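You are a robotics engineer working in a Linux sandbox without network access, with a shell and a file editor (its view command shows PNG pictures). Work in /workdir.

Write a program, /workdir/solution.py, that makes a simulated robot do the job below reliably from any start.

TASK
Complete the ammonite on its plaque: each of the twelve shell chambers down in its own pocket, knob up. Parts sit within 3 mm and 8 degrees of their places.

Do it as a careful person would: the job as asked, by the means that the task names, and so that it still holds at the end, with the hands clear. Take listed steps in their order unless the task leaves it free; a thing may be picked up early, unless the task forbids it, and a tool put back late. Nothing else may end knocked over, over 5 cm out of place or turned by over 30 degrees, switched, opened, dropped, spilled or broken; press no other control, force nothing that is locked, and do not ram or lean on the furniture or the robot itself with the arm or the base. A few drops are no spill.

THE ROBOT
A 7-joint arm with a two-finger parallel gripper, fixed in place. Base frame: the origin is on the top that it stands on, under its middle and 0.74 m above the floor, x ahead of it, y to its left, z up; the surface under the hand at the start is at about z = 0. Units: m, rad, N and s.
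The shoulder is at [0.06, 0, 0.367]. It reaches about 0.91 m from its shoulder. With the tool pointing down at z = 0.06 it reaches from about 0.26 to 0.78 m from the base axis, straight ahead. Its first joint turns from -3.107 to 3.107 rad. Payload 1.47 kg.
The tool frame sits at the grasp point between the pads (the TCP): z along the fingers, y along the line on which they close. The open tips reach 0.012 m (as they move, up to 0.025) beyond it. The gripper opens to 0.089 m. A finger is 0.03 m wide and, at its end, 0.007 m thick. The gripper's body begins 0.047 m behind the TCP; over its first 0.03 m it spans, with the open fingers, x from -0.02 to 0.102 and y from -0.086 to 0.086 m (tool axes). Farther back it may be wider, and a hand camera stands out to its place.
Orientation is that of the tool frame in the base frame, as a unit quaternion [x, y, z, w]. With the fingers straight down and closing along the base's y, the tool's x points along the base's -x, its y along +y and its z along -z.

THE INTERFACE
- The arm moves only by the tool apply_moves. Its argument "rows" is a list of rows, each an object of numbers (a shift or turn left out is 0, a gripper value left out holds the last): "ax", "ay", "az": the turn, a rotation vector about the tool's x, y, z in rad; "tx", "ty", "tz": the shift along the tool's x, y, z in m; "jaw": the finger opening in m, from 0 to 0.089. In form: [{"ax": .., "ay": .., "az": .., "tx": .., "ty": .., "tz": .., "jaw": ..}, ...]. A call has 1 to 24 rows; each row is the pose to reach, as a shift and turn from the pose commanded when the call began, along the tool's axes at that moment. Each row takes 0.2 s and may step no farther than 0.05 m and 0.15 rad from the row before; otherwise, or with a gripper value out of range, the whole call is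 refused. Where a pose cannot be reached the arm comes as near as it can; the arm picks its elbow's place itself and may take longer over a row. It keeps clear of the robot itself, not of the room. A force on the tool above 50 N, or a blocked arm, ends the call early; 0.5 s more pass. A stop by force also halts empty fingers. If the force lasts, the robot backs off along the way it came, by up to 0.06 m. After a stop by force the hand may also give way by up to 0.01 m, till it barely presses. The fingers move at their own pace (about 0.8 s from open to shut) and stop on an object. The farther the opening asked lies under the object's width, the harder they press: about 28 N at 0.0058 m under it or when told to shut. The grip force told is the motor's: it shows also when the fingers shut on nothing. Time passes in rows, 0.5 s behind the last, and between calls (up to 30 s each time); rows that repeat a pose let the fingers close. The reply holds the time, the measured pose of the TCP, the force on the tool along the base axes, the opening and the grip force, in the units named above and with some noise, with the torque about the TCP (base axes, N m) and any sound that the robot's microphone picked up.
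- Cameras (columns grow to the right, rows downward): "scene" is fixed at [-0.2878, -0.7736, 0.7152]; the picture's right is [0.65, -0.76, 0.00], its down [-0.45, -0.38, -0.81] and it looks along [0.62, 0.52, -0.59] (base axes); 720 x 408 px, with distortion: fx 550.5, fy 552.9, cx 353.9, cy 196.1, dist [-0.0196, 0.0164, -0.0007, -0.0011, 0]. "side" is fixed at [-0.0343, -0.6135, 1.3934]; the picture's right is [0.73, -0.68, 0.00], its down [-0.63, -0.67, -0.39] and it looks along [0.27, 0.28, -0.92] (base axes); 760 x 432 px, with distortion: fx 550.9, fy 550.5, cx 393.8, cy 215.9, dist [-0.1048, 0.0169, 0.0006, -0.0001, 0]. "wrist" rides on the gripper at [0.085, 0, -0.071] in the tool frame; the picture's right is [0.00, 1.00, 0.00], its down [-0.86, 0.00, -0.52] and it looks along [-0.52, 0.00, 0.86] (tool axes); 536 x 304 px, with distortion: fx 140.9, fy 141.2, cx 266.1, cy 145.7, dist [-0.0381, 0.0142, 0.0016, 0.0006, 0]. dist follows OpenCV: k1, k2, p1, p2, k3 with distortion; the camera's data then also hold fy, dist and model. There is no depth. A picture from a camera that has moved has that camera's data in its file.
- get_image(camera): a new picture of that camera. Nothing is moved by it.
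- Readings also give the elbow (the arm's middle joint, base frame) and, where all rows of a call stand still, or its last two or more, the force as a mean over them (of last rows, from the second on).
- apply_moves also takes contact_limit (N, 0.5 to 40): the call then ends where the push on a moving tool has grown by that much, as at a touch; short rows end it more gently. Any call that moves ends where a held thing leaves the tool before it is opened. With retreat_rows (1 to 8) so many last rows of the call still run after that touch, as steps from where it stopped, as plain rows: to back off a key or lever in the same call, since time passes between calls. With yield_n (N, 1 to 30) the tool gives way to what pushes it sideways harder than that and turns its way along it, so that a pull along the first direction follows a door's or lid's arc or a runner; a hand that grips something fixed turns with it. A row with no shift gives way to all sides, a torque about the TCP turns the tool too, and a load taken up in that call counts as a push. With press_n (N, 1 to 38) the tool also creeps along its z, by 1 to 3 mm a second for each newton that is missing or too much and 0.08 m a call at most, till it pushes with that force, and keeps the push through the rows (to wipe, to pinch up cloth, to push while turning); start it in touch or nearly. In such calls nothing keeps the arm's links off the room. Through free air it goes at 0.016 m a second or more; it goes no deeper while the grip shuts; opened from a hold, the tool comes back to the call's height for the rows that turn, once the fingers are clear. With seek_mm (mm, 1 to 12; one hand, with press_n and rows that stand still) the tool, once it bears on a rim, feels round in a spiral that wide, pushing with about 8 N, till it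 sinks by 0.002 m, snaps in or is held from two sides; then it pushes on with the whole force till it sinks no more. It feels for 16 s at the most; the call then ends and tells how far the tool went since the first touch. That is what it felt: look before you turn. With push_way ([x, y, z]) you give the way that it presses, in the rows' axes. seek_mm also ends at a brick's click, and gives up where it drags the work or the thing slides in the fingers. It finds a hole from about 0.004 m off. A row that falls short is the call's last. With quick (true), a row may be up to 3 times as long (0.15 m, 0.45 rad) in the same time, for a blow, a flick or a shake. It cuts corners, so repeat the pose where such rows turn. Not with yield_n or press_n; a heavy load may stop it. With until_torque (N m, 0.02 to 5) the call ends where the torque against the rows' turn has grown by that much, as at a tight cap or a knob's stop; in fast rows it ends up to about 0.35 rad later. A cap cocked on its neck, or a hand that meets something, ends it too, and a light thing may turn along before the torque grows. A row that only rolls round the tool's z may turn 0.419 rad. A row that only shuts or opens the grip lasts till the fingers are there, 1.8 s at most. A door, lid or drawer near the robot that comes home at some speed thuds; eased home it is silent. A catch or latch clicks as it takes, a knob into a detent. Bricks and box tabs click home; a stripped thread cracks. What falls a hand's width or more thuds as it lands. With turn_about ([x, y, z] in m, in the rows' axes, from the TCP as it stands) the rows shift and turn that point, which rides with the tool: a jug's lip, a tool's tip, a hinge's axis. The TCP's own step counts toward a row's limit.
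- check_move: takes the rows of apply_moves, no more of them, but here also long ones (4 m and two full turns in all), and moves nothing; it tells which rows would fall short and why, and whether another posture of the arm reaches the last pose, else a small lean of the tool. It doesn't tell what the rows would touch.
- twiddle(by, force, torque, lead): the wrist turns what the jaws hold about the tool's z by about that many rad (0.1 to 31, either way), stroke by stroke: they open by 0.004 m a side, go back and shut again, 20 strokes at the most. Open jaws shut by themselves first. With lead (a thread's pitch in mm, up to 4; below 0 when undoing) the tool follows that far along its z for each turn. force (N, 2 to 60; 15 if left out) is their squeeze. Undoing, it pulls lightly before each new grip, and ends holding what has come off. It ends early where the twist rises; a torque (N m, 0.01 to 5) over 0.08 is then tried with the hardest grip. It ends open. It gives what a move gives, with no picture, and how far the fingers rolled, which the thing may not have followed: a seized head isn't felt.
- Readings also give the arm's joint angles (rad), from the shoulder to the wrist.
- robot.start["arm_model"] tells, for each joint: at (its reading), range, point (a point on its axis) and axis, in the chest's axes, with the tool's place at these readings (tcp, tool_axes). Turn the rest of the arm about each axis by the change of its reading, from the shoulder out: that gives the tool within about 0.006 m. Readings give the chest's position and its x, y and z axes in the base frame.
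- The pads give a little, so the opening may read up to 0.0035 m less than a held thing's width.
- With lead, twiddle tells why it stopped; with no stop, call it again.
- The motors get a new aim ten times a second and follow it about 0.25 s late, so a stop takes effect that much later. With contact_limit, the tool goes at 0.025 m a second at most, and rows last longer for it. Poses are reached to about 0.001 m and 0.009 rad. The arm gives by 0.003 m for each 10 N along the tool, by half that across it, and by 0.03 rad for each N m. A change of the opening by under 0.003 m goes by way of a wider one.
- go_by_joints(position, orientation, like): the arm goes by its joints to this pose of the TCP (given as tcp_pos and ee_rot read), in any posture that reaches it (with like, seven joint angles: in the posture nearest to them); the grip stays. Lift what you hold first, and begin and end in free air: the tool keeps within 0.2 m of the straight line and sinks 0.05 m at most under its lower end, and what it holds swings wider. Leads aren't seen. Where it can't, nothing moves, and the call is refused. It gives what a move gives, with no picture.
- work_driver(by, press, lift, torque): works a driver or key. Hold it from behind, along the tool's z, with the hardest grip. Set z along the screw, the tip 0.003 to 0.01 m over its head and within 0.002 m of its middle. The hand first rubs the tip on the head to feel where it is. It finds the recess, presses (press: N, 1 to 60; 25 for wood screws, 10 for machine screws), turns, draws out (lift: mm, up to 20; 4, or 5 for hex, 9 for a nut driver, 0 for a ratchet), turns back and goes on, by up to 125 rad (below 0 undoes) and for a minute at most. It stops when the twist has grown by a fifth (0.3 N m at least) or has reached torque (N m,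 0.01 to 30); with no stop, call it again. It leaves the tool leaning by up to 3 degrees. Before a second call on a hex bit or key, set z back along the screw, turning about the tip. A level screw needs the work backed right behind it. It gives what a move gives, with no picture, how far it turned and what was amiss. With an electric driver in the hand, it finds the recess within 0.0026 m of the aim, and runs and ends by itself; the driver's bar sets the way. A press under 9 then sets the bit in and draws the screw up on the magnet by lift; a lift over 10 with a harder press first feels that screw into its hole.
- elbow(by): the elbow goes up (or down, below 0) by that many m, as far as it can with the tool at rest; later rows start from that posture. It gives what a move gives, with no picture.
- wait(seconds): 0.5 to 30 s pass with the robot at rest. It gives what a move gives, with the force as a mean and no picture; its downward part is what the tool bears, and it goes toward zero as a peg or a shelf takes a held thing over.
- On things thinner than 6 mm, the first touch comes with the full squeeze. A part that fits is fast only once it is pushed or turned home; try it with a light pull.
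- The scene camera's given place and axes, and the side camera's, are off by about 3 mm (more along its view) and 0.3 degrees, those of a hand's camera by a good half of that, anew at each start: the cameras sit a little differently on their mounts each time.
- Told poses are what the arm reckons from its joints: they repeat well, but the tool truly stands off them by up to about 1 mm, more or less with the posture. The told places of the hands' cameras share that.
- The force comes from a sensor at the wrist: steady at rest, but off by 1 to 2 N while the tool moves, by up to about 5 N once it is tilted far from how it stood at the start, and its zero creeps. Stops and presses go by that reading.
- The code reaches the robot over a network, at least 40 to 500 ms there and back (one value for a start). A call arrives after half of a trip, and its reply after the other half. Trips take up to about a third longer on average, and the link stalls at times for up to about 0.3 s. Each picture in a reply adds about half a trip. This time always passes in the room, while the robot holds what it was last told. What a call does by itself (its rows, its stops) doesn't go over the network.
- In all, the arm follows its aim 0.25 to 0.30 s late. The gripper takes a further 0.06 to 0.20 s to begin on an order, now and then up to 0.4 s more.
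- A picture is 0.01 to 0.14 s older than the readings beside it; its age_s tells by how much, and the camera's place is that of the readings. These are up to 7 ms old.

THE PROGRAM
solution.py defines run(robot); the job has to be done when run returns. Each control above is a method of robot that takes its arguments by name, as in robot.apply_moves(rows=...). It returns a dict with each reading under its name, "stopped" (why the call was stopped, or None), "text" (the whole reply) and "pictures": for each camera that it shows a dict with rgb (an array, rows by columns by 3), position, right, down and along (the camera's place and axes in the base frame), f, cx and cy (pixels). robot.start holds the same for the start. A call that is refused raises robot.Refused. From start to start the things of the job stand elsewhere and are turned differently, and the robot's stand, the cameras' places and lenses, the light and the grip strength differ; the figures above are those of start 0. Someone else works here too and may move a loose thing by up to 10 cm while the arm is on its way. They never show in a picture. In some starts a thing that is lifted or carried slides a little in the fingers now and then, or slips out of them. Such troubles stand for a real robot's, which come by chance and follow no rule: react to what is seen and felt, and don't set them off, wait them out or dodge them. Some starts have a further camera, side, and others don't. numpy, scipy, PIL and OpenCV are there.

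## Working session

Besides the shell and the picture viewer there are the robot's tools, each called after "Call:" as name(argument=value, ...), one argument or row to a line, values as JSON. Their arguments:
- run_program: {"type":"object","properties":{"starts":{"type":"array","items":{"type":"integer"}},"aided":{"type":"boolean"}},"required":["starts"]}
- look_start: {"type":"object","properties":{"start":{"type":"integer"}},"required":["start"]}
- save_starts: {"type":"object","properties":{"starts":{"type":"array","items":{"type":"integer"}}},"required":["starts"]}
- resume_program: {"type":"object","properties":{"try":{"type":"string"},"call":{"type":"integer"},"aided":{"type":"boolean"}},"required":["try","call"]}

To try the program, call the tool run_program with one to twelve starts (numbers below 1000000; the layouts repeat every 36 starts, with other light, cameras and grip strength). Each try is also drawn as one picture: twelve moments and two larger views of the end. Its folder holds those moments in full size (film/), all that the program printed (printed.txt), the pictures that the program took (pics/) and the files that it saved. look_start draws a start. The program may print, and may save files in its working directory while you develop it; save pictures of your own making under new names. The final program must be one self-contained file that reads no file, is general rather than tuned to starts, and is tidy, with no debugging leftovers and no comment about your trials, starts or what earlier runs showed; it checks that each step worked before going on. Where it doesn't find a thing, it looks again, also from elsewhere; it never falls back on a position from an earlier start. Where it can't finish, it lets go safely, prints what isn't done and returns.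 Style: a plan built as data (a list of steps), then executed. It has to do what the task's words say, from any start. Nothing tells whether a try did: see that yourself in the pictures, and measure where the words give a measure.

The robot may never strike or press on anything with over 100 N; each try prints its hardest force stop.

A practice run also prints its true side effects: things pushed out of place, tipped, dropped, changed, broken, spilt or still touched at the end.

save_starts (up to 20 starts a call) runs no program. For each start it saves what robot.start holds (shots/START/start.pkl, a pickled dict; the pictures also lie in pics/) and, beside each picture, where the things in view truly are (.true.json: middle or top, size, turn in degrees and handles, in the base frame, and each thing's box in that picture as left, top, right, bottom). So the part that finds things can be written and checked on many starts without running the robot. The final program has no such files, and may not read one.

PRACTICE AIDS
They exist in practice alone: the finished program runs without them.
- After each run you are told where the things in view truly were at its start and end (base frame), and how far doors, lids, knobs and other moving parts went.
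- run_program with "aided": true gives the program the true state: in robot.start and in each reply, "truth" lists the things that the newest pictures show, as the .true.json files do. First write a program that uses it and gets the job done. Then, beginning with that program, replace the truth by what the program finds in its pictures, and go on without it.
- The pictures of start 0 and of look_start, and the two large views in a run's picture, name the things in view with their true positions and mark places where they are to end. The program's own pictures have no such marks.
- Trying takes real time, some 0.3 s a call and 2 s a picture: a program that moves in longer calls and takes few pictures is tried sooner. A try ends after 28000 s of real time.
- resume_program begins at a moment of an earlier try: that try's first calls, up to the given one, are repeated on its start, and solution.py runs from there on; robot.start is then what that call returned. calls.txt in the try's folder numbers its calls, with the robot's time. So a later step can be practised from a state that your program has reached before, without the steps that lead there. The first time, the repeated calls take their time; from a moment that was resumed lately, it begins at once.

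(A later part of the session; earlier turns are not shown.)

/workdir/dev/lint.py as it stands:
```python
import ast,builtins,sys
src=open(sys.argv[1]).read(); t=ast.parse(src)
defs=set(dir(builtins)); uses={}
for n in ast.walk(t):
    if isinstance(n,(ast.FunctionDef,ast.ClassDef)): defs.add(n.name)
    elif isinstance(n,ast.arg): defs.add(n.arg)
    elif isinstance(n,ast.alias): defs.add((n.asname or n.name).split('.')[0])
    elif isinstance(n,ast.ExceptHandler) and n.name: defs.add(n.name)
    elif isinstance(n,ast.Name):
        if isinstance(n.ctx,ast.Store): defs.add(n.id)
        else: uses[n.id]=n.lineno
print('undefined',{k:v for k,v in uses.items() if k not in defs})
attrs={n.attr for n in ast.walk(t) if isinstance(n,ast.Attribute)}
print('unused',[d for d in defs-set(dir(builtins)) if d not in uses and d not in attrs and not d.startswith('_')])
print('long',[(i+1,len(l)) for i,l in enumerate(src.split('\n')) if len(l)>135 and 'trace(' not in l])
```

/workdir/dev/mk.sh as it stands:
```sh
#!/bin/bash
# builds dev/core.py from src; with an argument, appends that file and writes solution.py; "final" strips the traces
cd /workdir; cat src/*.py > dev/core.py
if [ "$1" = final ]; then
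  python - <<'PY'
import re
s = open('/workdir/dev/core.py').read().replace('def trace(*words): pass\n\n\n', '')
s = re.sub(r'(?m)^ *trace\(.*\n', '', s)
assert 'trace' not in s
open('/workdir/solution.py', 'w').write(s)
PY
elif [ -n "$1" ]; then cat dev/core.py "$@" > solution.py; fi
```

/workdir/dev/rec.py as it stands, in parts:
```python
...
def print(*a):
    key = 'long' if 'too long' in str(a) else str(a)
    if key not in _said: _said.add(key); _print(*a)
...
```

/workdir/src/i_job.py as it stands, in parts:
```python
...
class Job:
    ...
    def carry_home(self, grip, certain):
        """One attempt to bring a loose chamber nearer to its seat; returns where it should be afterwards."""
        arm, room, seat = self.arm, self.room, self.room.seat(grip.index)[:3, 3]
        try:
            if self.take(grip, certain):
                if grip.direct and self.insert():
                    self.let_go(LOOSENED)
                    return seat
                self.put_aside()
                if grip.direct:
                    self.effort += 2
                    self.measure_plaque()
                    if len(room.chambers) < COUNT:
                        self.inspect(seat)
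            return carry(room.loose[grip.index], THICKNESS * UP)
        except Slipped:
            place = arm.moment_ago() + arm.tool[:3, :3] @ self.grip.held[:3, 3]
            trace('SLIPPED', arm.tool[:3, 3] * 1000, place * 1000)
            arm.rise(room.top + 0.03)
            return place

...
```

Call:
run_program(
  starts=[720,721,722,731,732,733,734,735,736,737],
)

```text
start 720: the program ran to its end; ended at 601 s after 445 calls; force stops 0; side effects: none; picture: runs/016_start720/film.png
truly, at the start (base frame, m): shell chamber middle [0.483, -0.494, 0.015], turned -161.0 degrees; shell chamber middle [0.35, 0.073, 0.024], turned 78.0 degrees; shell chamber middle [0.273, -0.033, 0.024], turned 129.0 degrees; shell chamber middle [0.167, -0.37, 0.024], turned 23.0 degrees; shell chamber middle [0.45, 0.173, 0.024], turned -122.0 degrees; shell chamber middle [0.488, -0.174, 0.015], turned -34.0 degrees; shell chamber middle [0.327, 0.166, 0.024], turned 47.0 degrees; shell chamber middle [0.067, -0.288, 0.015], turned 59.0 degrees; shell chamber middle [0.186, -0.004, 0.024], turned -175.0 degrees; shell chamber middle [0.404, -0.437, 0.024], turned -38.0 degrees; shell chamber middle [0.383, -0.591, 0.024], turned 93.0 degrees; shell chamber middle [0.495, 0.021, 0.019], turned -172.0 degrees; ammonite plaque middle [0.285, -0.2, 0.02], turned -90.0 degrees; fossil project board middle [0.295, -0.2, 0.005], turned -90.0 degrees
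truly, at the end (base frame, m): shell chamber middle [0.293, -0.188, 0.038], turned -89.0 degrees; shell chamber middle [0.272, -0.18, 0.038], turned -90.0 degrees; shell chamber middle [0.244, -0.181, 0.038], turned -90.0 degrees; shell chamber middle [0.224, -0.195, 0.038], turned -90.0 degrees; shell chamber middle [0.216, -0.226, 0.038], turned -90.0 degrees; shell chamber middle [0.222, -0.259, 0.038], turned -90.0 degrees; shell chamber middle [0.243, -0.279, 0.038], turned -90.0 degrees; shell chamber middle [0.286, -0.283, 0.038], turned -90.0 degrees; shell chamber middle [0.322, -0.272, 0.038], turned -90.0 degrees; shell chamber middle [0.341, -0.239, 0.038], turned -90.0 degrees; shell chamber middle [0.342, -0.184, 0.038], turned -91.0 degrees; shell chamber middle [0.322, -0.146, 0.038], turned -90.0 degrees; ammonite plaque middle [0.285, -0.2, 0.02], turned -90.0 degrees; fossil project board middle [0.295, -0.2, 0.005], turned -90.0 degrees
All twelve chambers are in their pockets.

start 721: the program ran to its end; ended at 664 s after 478 calls; force stops 0; side effects: none; picture: runs/016_start721/film.png
truly, at the start (base frame, m): shell chamber middle [0.318, -0.393, 0.024], turned 161.0 degrees; shell chamber middle [0.298, 0.009, 0.024], turned 78.0 degrees; shell chamber middle [0.451, 0.182, 0.024], turned -150.0 degrees; shell chamber middle [0.449, -0.31, 0.024], turned 114.0 degrees; shell chamber middle [0.213, 0.175, 0.024], turned 91.0 degrees; shell chamber middle [0.313, -0.574, 0.024], turned -6.0 degrees; shell chamber middle [0.481, 0.044, 0.02], turned 172.0 degrees; shell chamber middle [0.091, -0.335, 0.015], turned -100.0 degrees; shell chamber middle [0.186, -0.004, 0.024], turned -175.0 degrees; shell chamber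 middle [0.129, -0.503, 0.024], turned 138.0 degrees; shell chamber middle [0.357, -0.469, 0.024], turned -159.0 degrees; shell chamber middle [0.32, 0.16, 0.024], turned 74.0 degrees; ammonite plaque middle [0.285, -0.2, 0.02], turned -90.0 degrees; fossil project board middle [0.295, -0.2, 0.005], turned -90.0 degrees; orange t-shirt middle [0.36, 0.323, 0.022], its own corners (two of the hem, then the upper outer ends) [[0.336, 0.374, 0.003], [0.366, 0.319, 0.002], [0.298, 0.291, 0.001], [0.475, 0.367, 0.002]], the middle of its top edge [0.395, 0.278, 0.002], 22% lying open
truly, at the end (base frame, m): shell chamber middle [0.293, -0.189, 0.038], turned -89.0 degrees; shell chamber middle [0.272, -0.179, 0.038], turned -89.0 degrees; shell chamber middle [0.243, -0.181, 0.038], turned -90.0 degrees; shell chamber middle [0.224, -0.194, 0.038], turned -90.0 degrees; shell chamber middle [0.216, -0.226, 0.038], turned -91.0 degrees; shell chamber middle [0.222, -0.258, 0.038], turned -90.0 degrees; shell chamber middle [0.243, -0.278, 0.038], turned -90.0 degrees; shell chamber middle [0.286, -0.283, 0.038], turned -90.0 degrees; shell chamber middle [0.323, -0.271, 0.038], turned -90.0 degrees; shell chamber middle [0.342, -0.239, 0.038], turned -90.0 degrees; shell chamber middle [0.342, -0.184, 0.038], turned -89.0 degrees; shell chamber middle [0.321, -0.147, 0.038], turned -91.0 degrees; ammonite plaque middle [0.285, -0.2, 0.02], turned -90.0 degrees; fossil project board middle [0.295, -0.2, 0.005], turned -90.0 degrees
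All twelve chambers are in their pockets.

start 722: the program ran to its end; ended at 580 s after 428 calls; force stops 0; side effects: none; picture: runs/016_start722/film.png
truly, at the start (base frame, m): shell chamber middle [0.13, -0.23, 0.024], turned -73.0 degrees; shell chamber middle [0.496, 0.132, 0.015], turned 18.0 degrees; shell chamber middle [0.474, -0.14, 0.021], turned -37.0 degrees; shell chamber middle [0.262, -0.559, 0.024], turned 110.0 degrees; shell chamber middle [0.383, 0.126, 0.024], turned -41.0 degrees; shell chamber middle [0.23, -0.438, 0.024], turned -149.0 degrees; shell chamber middle [0.447, -0.01, 0.024], turned -145.0 degrees; shell chamber middle [0.016, -0.474, 0.015], turned -133.0 degrees; shell chamber middle [0.347, -0.021, 0.024], turned 97.0 degrees; shell chamber middle [0.092, -0.326, 0.018], turned -104.0 degrees; shell chamber middle [0.118, -0.414, 0.022], turned -99.0 degrees; shell chamber middle [0.243, 0.158, 0.024], turned -82.0 degrees; ammonite plaque middle [0.285, -0.2, 0.02], turned -90.0 degrees; fossil project board middle [0.295, -0.2, 0.005], turned -90.0 degrees
truly, at the end (base frame, m): shell chamber middle [0.294, -0.189, 0.038], turned -90.0 degrees; shell chamber middle [0.272, -0.179, 0.038], turned -90.0 degrees; shell chamber middle [0.244, -0.181, 0.038], turned -89.0 degrees; shell chamber middle [0.224, -0.195, 0.038], turned -90.0 degrees; shell chamber middle [0.217, -0.226, 0.038], turned -90.0 degrees; shell chamber middle [0.222, -0.259, 0.038], turned -90.0 degrees; shell chamber middle [0.243, -0.279, 0.038], turned -90.0 degrees; shell chamber middle [0.286, -0.284, 0.038], turned -90.0 degrees; shell chamber middle [0.322, -0.272, 0.038], turned -90.0 degrees; shell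 chamber middle [0.342, -0.239, 0.038], turned -91.0 degrees; shell chamber middle [0.341, -0.185, 0.038], turned -90.0 degrees; shell chamber middle [0.321, -0.147, 0.038], turned -90.0 degrees; ammonite plaque middle [0.285, -0.2, 0.02], turned -90.0 degrees; fossil project board middle [0.295, -0.2, 0.005], turned -90.0 degrees
All twelve chambers are in their pockets.

start 731: the program ran to its end; ended at 776 s after 535 calls; force stops 0; side effects: none; picture: runs/016_start731/film.png
truly, at the start (base frame, m): shell chamber middle [0.214, -0.449, 0.024], turned -54.0 degrees; shell chamber middle [0.438, 0.061, 0.024], turned 119.0 degrees; shell chamber middle [0.281, -0.008, 0.024], turned -167.0 degrees; shell chamber middle [0.307, -0.633, 0.024], turned -89.0 degrees; shell chamber middle [0.387, 0.119, 0.024], turned 16.0 degrees; shell chamber middle [0.447, -0.53, 0.024], turned 160.0 degrees; shell chamber middle [0.249, 0.12, 0.024], turned 110.0 degrees; shell chamber middle [0.061, -0.227, 0.015], turned -93.0 degrees; shell chamber middle [0.186, -0.054, 0.024], turned -175.0 degrees; shell chamber middle [0.451, -0.625, 0.024], turned 30.0 degrees; shell chamber middle [0.158, -0.645, 0.023], turned 158.0 degrees; shell chamber middle [0.498, -0.135, 0.018], turned -156.0 degrees; ammonite plaque middle [0.285, -0.25, 0.02], turned -90.0 degrees; fossil project board middle [0.295, -0.25, 0.005], turned -90.0 degrees
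truly, at the end (base frame, m): shell chamber middle [0.294, -0.239, 0.038], turned -90.0 degrees; shell chamber middle [0.272, -0.23, 0.038], turned -91.0 degrees; shell chamber middle [0.243, -0.231, 0.038], turned -90.0 degrees; shell chamber middle [0.224, -0.245, 0.038], turned -90.0 degrees; shell chamber middle [0.216, -0.276, 0.038], turned -90.0 degrees; shell chamber middle [0.222, -0.309, 0.038], turned -91.0 degrees; shell chamber middle [0.243, -0.329, 0.038], turned -90.0 degrees; shell chamber middle [0.286, -0.334, 0.038], turned -90.0 degrees; shell chamber middle [0.322, -0.322, 0.038], turned -90.0 degrees; shell chamber middle [0.342, -0.289, 0.038], turned -90.0 degrees; shell chamber middle [0.341, -0.234, 0.038], turned -90.0 degrees; shell chamber middle [0.322, -0.196, 0.038], turned -90.0 degrees; ammonite plaque middle [0.285, -0.25, 0.02], turned -90.0 degrees; fossil project board middle [0.295, -0.25, 0.005], turned -90.0 degrees
All twelve chambers are in their pockets.

start 732: the program ran to its end; ended at 634 s after 441 calls; force stops 0; side effects: none; picture: runs/016_start732/film.png
truly, at the start (base frame, m): shell chamber middle [0.429, -0.44, 0.024], turned -49.0 degrees; shell chamber middle [0.287, 0.105, 0.024], turned 159.0 degrees; shell chamber middle [0.484, -0.147, 0.018], turned 153.0 degrees; shell chamber middle [0.345, -0.384, 0.024], turned -50.0 degrees; shell chamber middle [0.344, 0.234, 0.024], turned 135.0 degrees; shell chamber middle [0.448, -0.359, 0.024], turned -165.0 degrees; shell chamber middle [0.261, 0.209, 0.024], turned -155.0 degrees; shell chamber middle [0.018, -0.475, 0.015], turned -9.0 degrees; shell chamber middle [0.304, 0.025, 0.024], turned 85.0 degrees; shell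 chamber middle [0.309, -0.555, 0.02], turned -55.0 degrees; shell chamber middle [0.184, -0.549, 0.021], turned 8.0 degrees; shell chamber middle [0.491, 0.023, 0.02], turned -168.0 degrees; ammonite plaque middle [0.285, -0.15, 0.02], turned -90.0 degrees; fossil project board middle [0.295, -0.15, 0.005], turned -90.0 degrees
truly, at the end (base frame, m): shell chamber middle [0.294, -0.138, 0.038], turned -91.0 degrees; shell chamber middle [0.272, -0.13, 0.038], turned -89.0 degrees; shell chamber middle [0.244, -0.131, 0.038], turned -90.0 degrees; shell chamber middle [0.223, -0.145, 0.038], turned -90.0 degrees; shell chamber middle [0.216, -0.176, 0.038], turned -89.0 degrees; shell chamber middle [0.222, -0.209, 0.038], turned -90.0 degrees; shell chamber middle [0.243, -0.229, 0.038], turned -90.0 degrees; shell chamber middle [0.286, -0.234, 0.038], turned -90.0 degrees; shell chamber middle [0.321, -0.221, 0.038], turned -90.0 degrees; shell chamber middle [0.341, -0.189, 0.038], turned -90.0 degrees; shell chamber middle [0.342, -0.134, 0.038], turned -90.0 degrees; shell chamber middle [0.322, -0.096, 0.038], turned -90.0 degrees; ammonite plaque middle [0.285, -0.15, 0.02], turned -90.0 degrees; fossil project board middle [0.295, -0.15, 0.005], turned -90.0 degrees
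All twelve chambers are in their pockets.

start 733: the program ran to its end; ended at 827 s after 492 calls; force stops 0; side effects: none; picture: runs/016_start733/film.png
truly, at the start (base frame, m): shell chamber middle [0.026, -0.493, 0.015], turned 136.0 degrees; shell chamber middle [0.456, 0.024, 0.024], turned -35.0 degrees; shell chamber middle [0.462, -0.049, 0.024], turned 36.0 degrees; shell chamber middle [0.312, -0.701, 0.02], turned -112.0 degrees; shell chamber middle [0.182, 0.005, 0.024], turned 150.0 degrees; shell chamber middle [0.216, -0.672, 0.024], turned -43.0 degrees; shell chamber middle [0.307, -0.092, 0.024], turned -32.0 degrees; shell chamber middle [0.42, -0.703, 0.019], turned 147.0 degrees; shell chamber middle [0.186, -0.104, 0.024], turned -175.0 degrees; shell chamber middle [0.437, -0.6, 0.024], turned -119.0 degrees; shell chamber middle [0.135, -0.507, 0.024], turned -85.0 degrees; shell chamber middle [0.365, 0.003, 0.024], turned -3.0 degrees; ammonite plaque middle [0.285, -0.3, 0.02], turned -90.0 degrees; fossil project board middle [0.295, -0.3, 0.005], turned -90.0 degrees
truly, at the end (base frame, m): shell chamber middle [0.294, -0.289, 0.038], turned -90.0 degrees; shell chamber middle [0.272, -0.28, 0.038], turned -90.0 degrees; shell chamber middle [0.244, -0.281, 0.038], turned -90.0 degrees; shell chamber middle [0.224, -0.295, 0.038], turned -90.0 degrees; shell chamber middle [0.216, -0.326, 0.038], turned -90.0 degrees; shell chamber middle [0.223, -0.359, 0.038], turned -90.0 degrees; shell chamber middle [0.243, -0.379, 0.038], turned -90.0 degrees; shell chamber middle [0.286, -0.384, 0.038], turned -90.0 degrees; shell chamber middle [0.323, -0.371, 0.038], turned -90.0 degrees; shell chamber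 middle [0.342, -0.339, 0.038], turned -90.0 degrees; shell chamber middle [0.342, -0.285, 0.038], turned -91.0 degrees; shell chamber middle [0.321, -0.247, 0.038], turned -90.0 degrees; ammonite plaque middle [0.285, -0.3, 0.02], turned -90.0 degrees; fossil project board middle [0.295, -0.3, 0.005], turned -90.0 degrees
All twelve chambers are in their pockets.

start 734: the program ran to its end; ended at 687 s after 469 calls; force stops 0; side effects: none; picture: runs/016_start734/film.png
truly, at the start (base frame, m): shell chamber middle [0.427, -0.472, 0.024], turned -63.0 degrees; shell chamber middle [0.373, 0.027, 0.024], turned 85.0 degrees; shell chamber middle [0.431, -0.046, 0.024], turned 156.0 degrees; shell chamber middle [0.1, -0.351, 0.015], turned 148.0 degrees; shell chamber middle [0.182, 0.055, 0.024], turned 150.0 degrees; shell chamber middle [0.487, -0.135, 0.019], turned -178.0 degrees; shell chamber middle [0.426, 0.117, 0.024], turned 174.0 degrees; shell chamber middle [0.185, -0.592, 0.024], turned -44.0 degrees; shell chamber middle [0.186, -0.054, 0.024], turned -175.0 degrees; shell chamber middle [0.291, -0.553, 0.024], turned 132.0 degrees; shell chamber middle [0.492, -0.329, 0.019], turned 90.0 degrees; shell chamber middle [0.287, 0.013, 0.024], turned -86.0 degrees; ammonite plaque middle [0.285, -0.25, 0.02], turned -90.0 degrees; fossil project board middle [0.295, -0.25, 0.005], turned -90.0 degrees
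truly, at the end (base frame, m): shell chamber middle [0.293, -0.239, 0.038], turned -90.0 degrees; shell chamber middle [0.272, -0.229, 0.038], turned -88.0 degrees; shell chamber middle [0.244, -0.231, 0.038], turned -90.0 degrees; shell chamber middle [0.224, -0.245, 0.038], turned -90.0 degrees; shell chamber middle [0.216, -0.275, 0.038], turned -90.0 degrees; shell chamber middle [0.222, -0.308, 0.038], turned -89.0 degrees; shell chamber middle [0.243, -0.329, 0.038], turned -90.0 degrees; shell chamber middle [0.286, -0.333, 0.038], turned -90.0 degrees; shell chamber middle [0.323, -0.321, 0.038], turned -90.0 degrees; shell chamber middle [0.341, -0.288, 0.038], turned -90.0 degrees; shell chamber middle [0.342, -0.235, 0.038], turned -90.0 degrees; shell chamber middle [0.322, -0.196, 0.038], turned -90.0 degrees; ammonite plaque middle [0.285, -0.25, 0.02], turned -90.0 degrees; fossil project board middle [0.295, -0.25, 0.005], turned -90.0 degrees
All twelve chambers are in their pockets.

start 735: the program ran to its end; ended at 665 s after 493 calls; force stops 0; side effects: none; picture: runs/016_start735/film.png
truly, at the start (base frame, m): shell chamber middle [0.214, -0.702, 0.019], turned 66.0 degrees; shell chamber middle [0.322, -0.098, 0.024], turned -130.0 degrees; shell chamber middle [0.474, -0.114, 0.021], turned -38.0 degrees; shell chamber middle [0.071, -0.433, 0.015], turned 137.0 degrees; shell chamber middle [0.446, -0.016, 0.024], turned 127.0 degrees; shell chamber middle [0.439, -0.546, 0.024], turned 26.0 degrees; shell chamber middle [0.458, -0.41, 0.024], turned -31.0 degrees; shell chamber middle [0.157, -0.678, 0.024], turned 91.0 degrees; shell chamber middle [0.186, -0.104, 0.024], turned -175.0 degrees;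 shell chamber middle [0.305, -0.622, 0.024], turned -144.0 degrees; shell chamber middle [0.435, -0.654, 0.024], turned 14.0 degrees; shell chamber middle [0.26, -0.016, 0.024], turned -98.0 degrees; ammonite plaque middle [0.285, -0.3, 0.02], turned -90.0 degrees; fossil project board middle [0.295, -0.3, 0.005], turned -90.0 degrees
truly, at the end (base frame, m): shell chamber middle [0.294, -0.289, 0.038], turned -90.0 degrees; shell chamber middle [0.272, -0.28, 0.038], turned -90.0 degrees; shell chamber middle [0.244, -0.281, 0.038], turned -90.0 degrees; shell chamber middle [0.224, -0.295, 0.038], turned -89.0 degrees; shell chamber middle [0.216, -0.326, 0.038], turned -90.0 degrees; shell chamber middle [0.221, -0.359, 0.038], turned -91.0 degrees; shell chamber middle [0.243, -0.378, 0.038], turned -90.0 degrees; shell chamber middle [0.286, -0.383, 0.038], turned -89.0 degrees; shell chamber middle [0.322, -0.372, 0.038], turned -90.0 degrees; shell chamber middle [0.341, -0.339, 0.038], turned -90.0 degrees; shell chamber middle [0.342, -0.285, 0.038], turned -91.0 degrees; shell chamber middle [0.322, -0.246, 0.037], turned -90.0 degrees; ammonite plaque middle [0.285, -0.3, 0.02], turned -90.0 degrees; fossil project board middle [0.295, -0.3, 0.005], turned -90.0 degrees
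All twelve chambers are in their pockets.

start 736: the program ran to its end; ended at 602 s after 436 calls; force stops 0; side effects: none; picture: runs/016_start736/film.png
truly, at the start (base frame, m): shell chamber middle [0.309, -0.545, 0.024], turned 167.0 degrees; shell chamber middle [0.331, -0.069, 0.024], turned 162.0 degrees; shell chamber middle [0.46, -0.037, 0.024], turned 6.0 degrees; shell chamber middle [0.307, -0.658, 0.018], turned 38.0 degrees; shell chamber middle [0.373, 0.012, 0.024], turned 52.0 degrees; shell chamber middle [0.484, -0.388, 0.018], turned 82.0 degrees; shell chamber middle [0.477, -0.152, 0.02], turned 53.0 degrees; shell chamber middle [0.05, -0.532, 0.015], turned 34.0 degrees; shell chamber middle [0.186, -0.054, 0.024], turned -175.0 degrees; shell chamber middle [0.247, -0.463, 0.024], turned 1.0 degrees; shell chamber middle [0.494, -0.249, 0.019], turned 94.0 degrees; shell chamber middle [0.254, 0.108, 0.024], turned 165.0 degrees; ammonite plaque middle [0.285, -0.25, 0.02], turned -90.0 degrees; fossil project board middle [0.295, -0.25, 0.005], turned -90.0 degrees
truly, at the end (base frame, m): shell chamber middle [0.294, -0.239, 0.038], turned -90.0 degrees; shell chamber middle [0.272, -0.23, 0.038], turned -90.0 degrees; shell chamber middle [0.243, -0.231, 0.038], turned -90.0 degrees; shell chamber middle [0.224, -0.245, 0.038], turned -88.0 degrees; shell chamber middle [0.216, -0.276, 0.038], turned -90.0 degrees; shell chamber middle [0.222, -0.309, 0.038], turned -90.0 degrees; shell chamber middle [0.243, -0.329, 0.038], turned -90.0 degrees; shell chamber middle [0.286, -0.333, 0.038], turned -90.0 degrees; shell chamber middle [0.323, -0.321, 0.038], turned -90.0 degrees; shell chamber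 middle [0.342, -0.289, 0.038], turned -90.0 degrees; shell chamber middle [0.342, -0.235, 0.038], turned -90.0 degrees; shell chamber middle [0.321, -0.196, 0.038], turned -90.0 degrees; ammonite plaque middle [0.285, -0.25, 0.02], turned -90.0 degrees; fossil project board middle [0.295, -0.25, 0.005], turned -90.0 degrees
All twelve chambers are in their pockets.

start 737: the program ran to its end; ended at 647 s after 452 calls; force stops 0; side effects: none; picture: runs/016_start737/film.png
truly, at the start (base frame, m): shell chamber middle [0.446, -0.509, 0.024], turned 93.0 degrees; shell chamber middle [0.478, -0.15, 0.019], turned -154.0 degrees; shell chamber middle [0.353, -0.007, 0.024], turned -144.0 degrees; shell chamber middle [0.437, -0.589, 0.024], turned -16.0 degrees; shell chamber middle [0.303, 0.173, 0.024], turned -16.0 degrees; shell chamber middle [0.431, -0.405, 0.024], turned 112.0 degrees; shell chamber middle [0.475, -0.089, 0.021], turned 21.0 degrees; shell chamber middle [0.127, -0.479, 0.024], turned 47.0 degrees; shell chamber middle [0.186, -0.004, 0.024], turned -175.0 degrees; shell chamber middle [0.075, -0.592, 0.015], turned 126.0 degrees; shell chamber middle [0.269, -0.555, 0.024], turned -166.0 degrees; shell chamber middle [0.3, 0.081, 0.024], turned -54.0 degrees; ammonite plaque middle [0.285, -0.2, 0.02], turned -90.0 degrees; fossil project board middle [0.295, -0.2, 0.005], turned -90.0 degrees
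truly, at the end (base frame, m): shell chamber middle [0.293, -0.188, 0.038], turned -90.0 degrees; shell chamber middle [0.272, -0.18, 0.038], turned -90.0 degrees; shell chamber middle [0.243, -0.181, 0.038], turned -89.0 degrees; shell chamber middle [0.224, -0.195, 0.038], turned -91.0 degrees; shell chamber middle [0.217, -0.226, 0.038], turned -89.0 degrees; shell chamber middle [0.222, -0.259, 0.038], turned -90.0 degrees; shell chamber middle [0.243, -0.278, 0.038], turned -90.0 degrees; shell chamber middle [0.286, -0.283, 0.038], turned -90.0 degrees; shell chamber middle [0.322, -0.272, 0.038], turned -90.0 degrees; shell chamber middle [0.342, -0.239, 0.038], turned -90.0 degrees; shell chamber middle [0.342, -0.185, 0.038], turned -90.0 degrees; shell chamber middle [0.321, -0.146, 0.037], turned -90.0 degrees; ammonite plaque middle [0.285, -0.2, 0.02], turned -90.0 degrees; fossil project board middle [0.295, -0.2, 0.005], turned -90.0 degrees
All twelve chambers are in their pockets.
```

View /workdir/runs/016_start733/film.png

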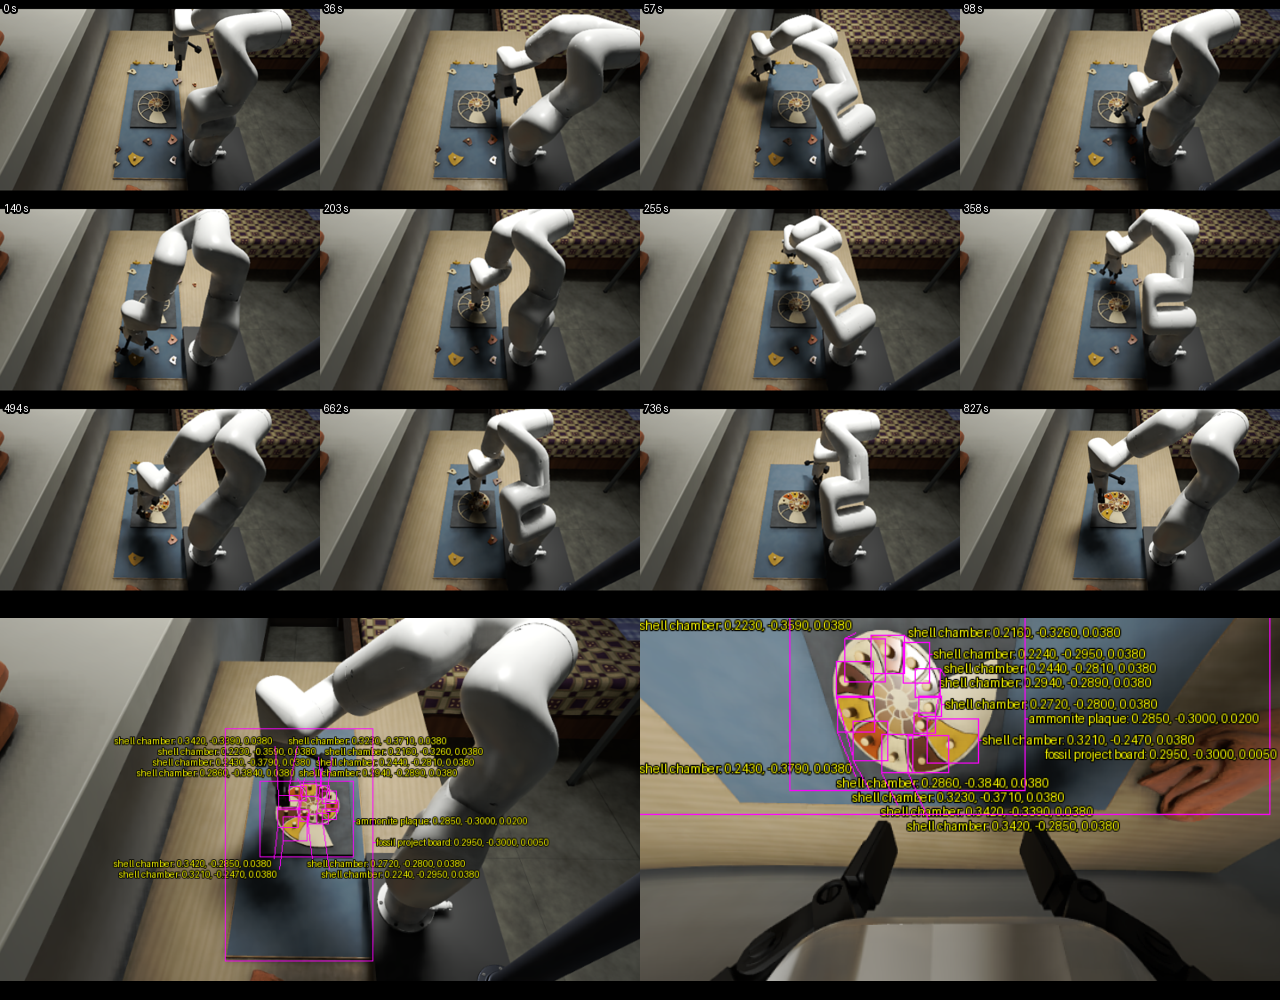

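```bash
cd /workdir; ls runs/016_start733 | head; head -5 runs/016_start733/calls.txt | cut -c1-200; for r in runs/016_*; do echo "$r $(grep -ci 'left the tool' $r/calls.txt) $(cat $r/printed.txt | tr '\n' ' ')"; done; cut -c1-400 runs/016_start733/calls.txt | sed 's/[0-9.]\+/N/g' | sort | uniq -c | sort -rn | head
```

```text
calls.txt
film
film.png
pics
printed.txt
solution.py
1 1.3 s check_move
2 3.6 s apply_moves
3 3.9 s get_image
4 4.5 s check_move
5 6.8 s apply_moves
runs/016_start720 0 All twelve chambers are in their pockets. 
runs/016_start721 0 All twelve chambers are in their pockets. 
runs/016_start722 0 All twelve chambers are in their pockets. 
runs/016_start731 0 All twelve chambers are in their pockets. 
runs/016_start732 0 All twelve chambers are in their pockets. 
runs/016_start733 0 All twelve chambers are in their pockets. 
runs/016_start734 0 All twelve chambers are in their pockets. 
runs/016_start735 0 All twelve chambers are in their pockets. 
runs/016_start736 0 All twelve chambers are in their pockets. 
runs/016_start737 0 All twelve chambers are in their pockets. 
    241 N N s apply_moves
    119 N N s get_image
    115 N N s check_move
     17 N N s go_by_joints
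```

```bash
cd /workdir; cat > /tmp/ed.py <<'EOF'
def sub(path, old, new):
    s = open(path).read()
    assert s.count(old) == 1, (path, old[:60], s.count(old))
    open(path, 'w').write(s.replace(old, new))
J = 'src/i_job.py'
sub(J, '''        except Slipped:
''', '''        except Slipped:
            print(f"Chamber {grip.index + 1} slipped out of the fingers.")
''')
sub(J, '''                if grip.direct:
                    self.effort += 2
''', '''                if grip.direct:
                    print(f"Chamber {grip.index + 1} did not go in and was put aside for a new grip.")
                    self.effort += 2
''')
EOF
python /tmp/ed.py; dev/mk.sh final; timeout 60 python dev/lint.py solution.py; diff dev/final_v1.py solution.py; cp solution.py dev/final_v2.py; rm -rf runs/016_*/pics runs/011_* 
```

```text
undefined {}
unused ['run']
long []
1655a1656
>                     print(f"Chamber {grip.index + 1} did not go in and was put aside for a new grip.")
1661a1663
>             print(f"Chamber {grip.index + 1} slipped out of the fingers.")
```

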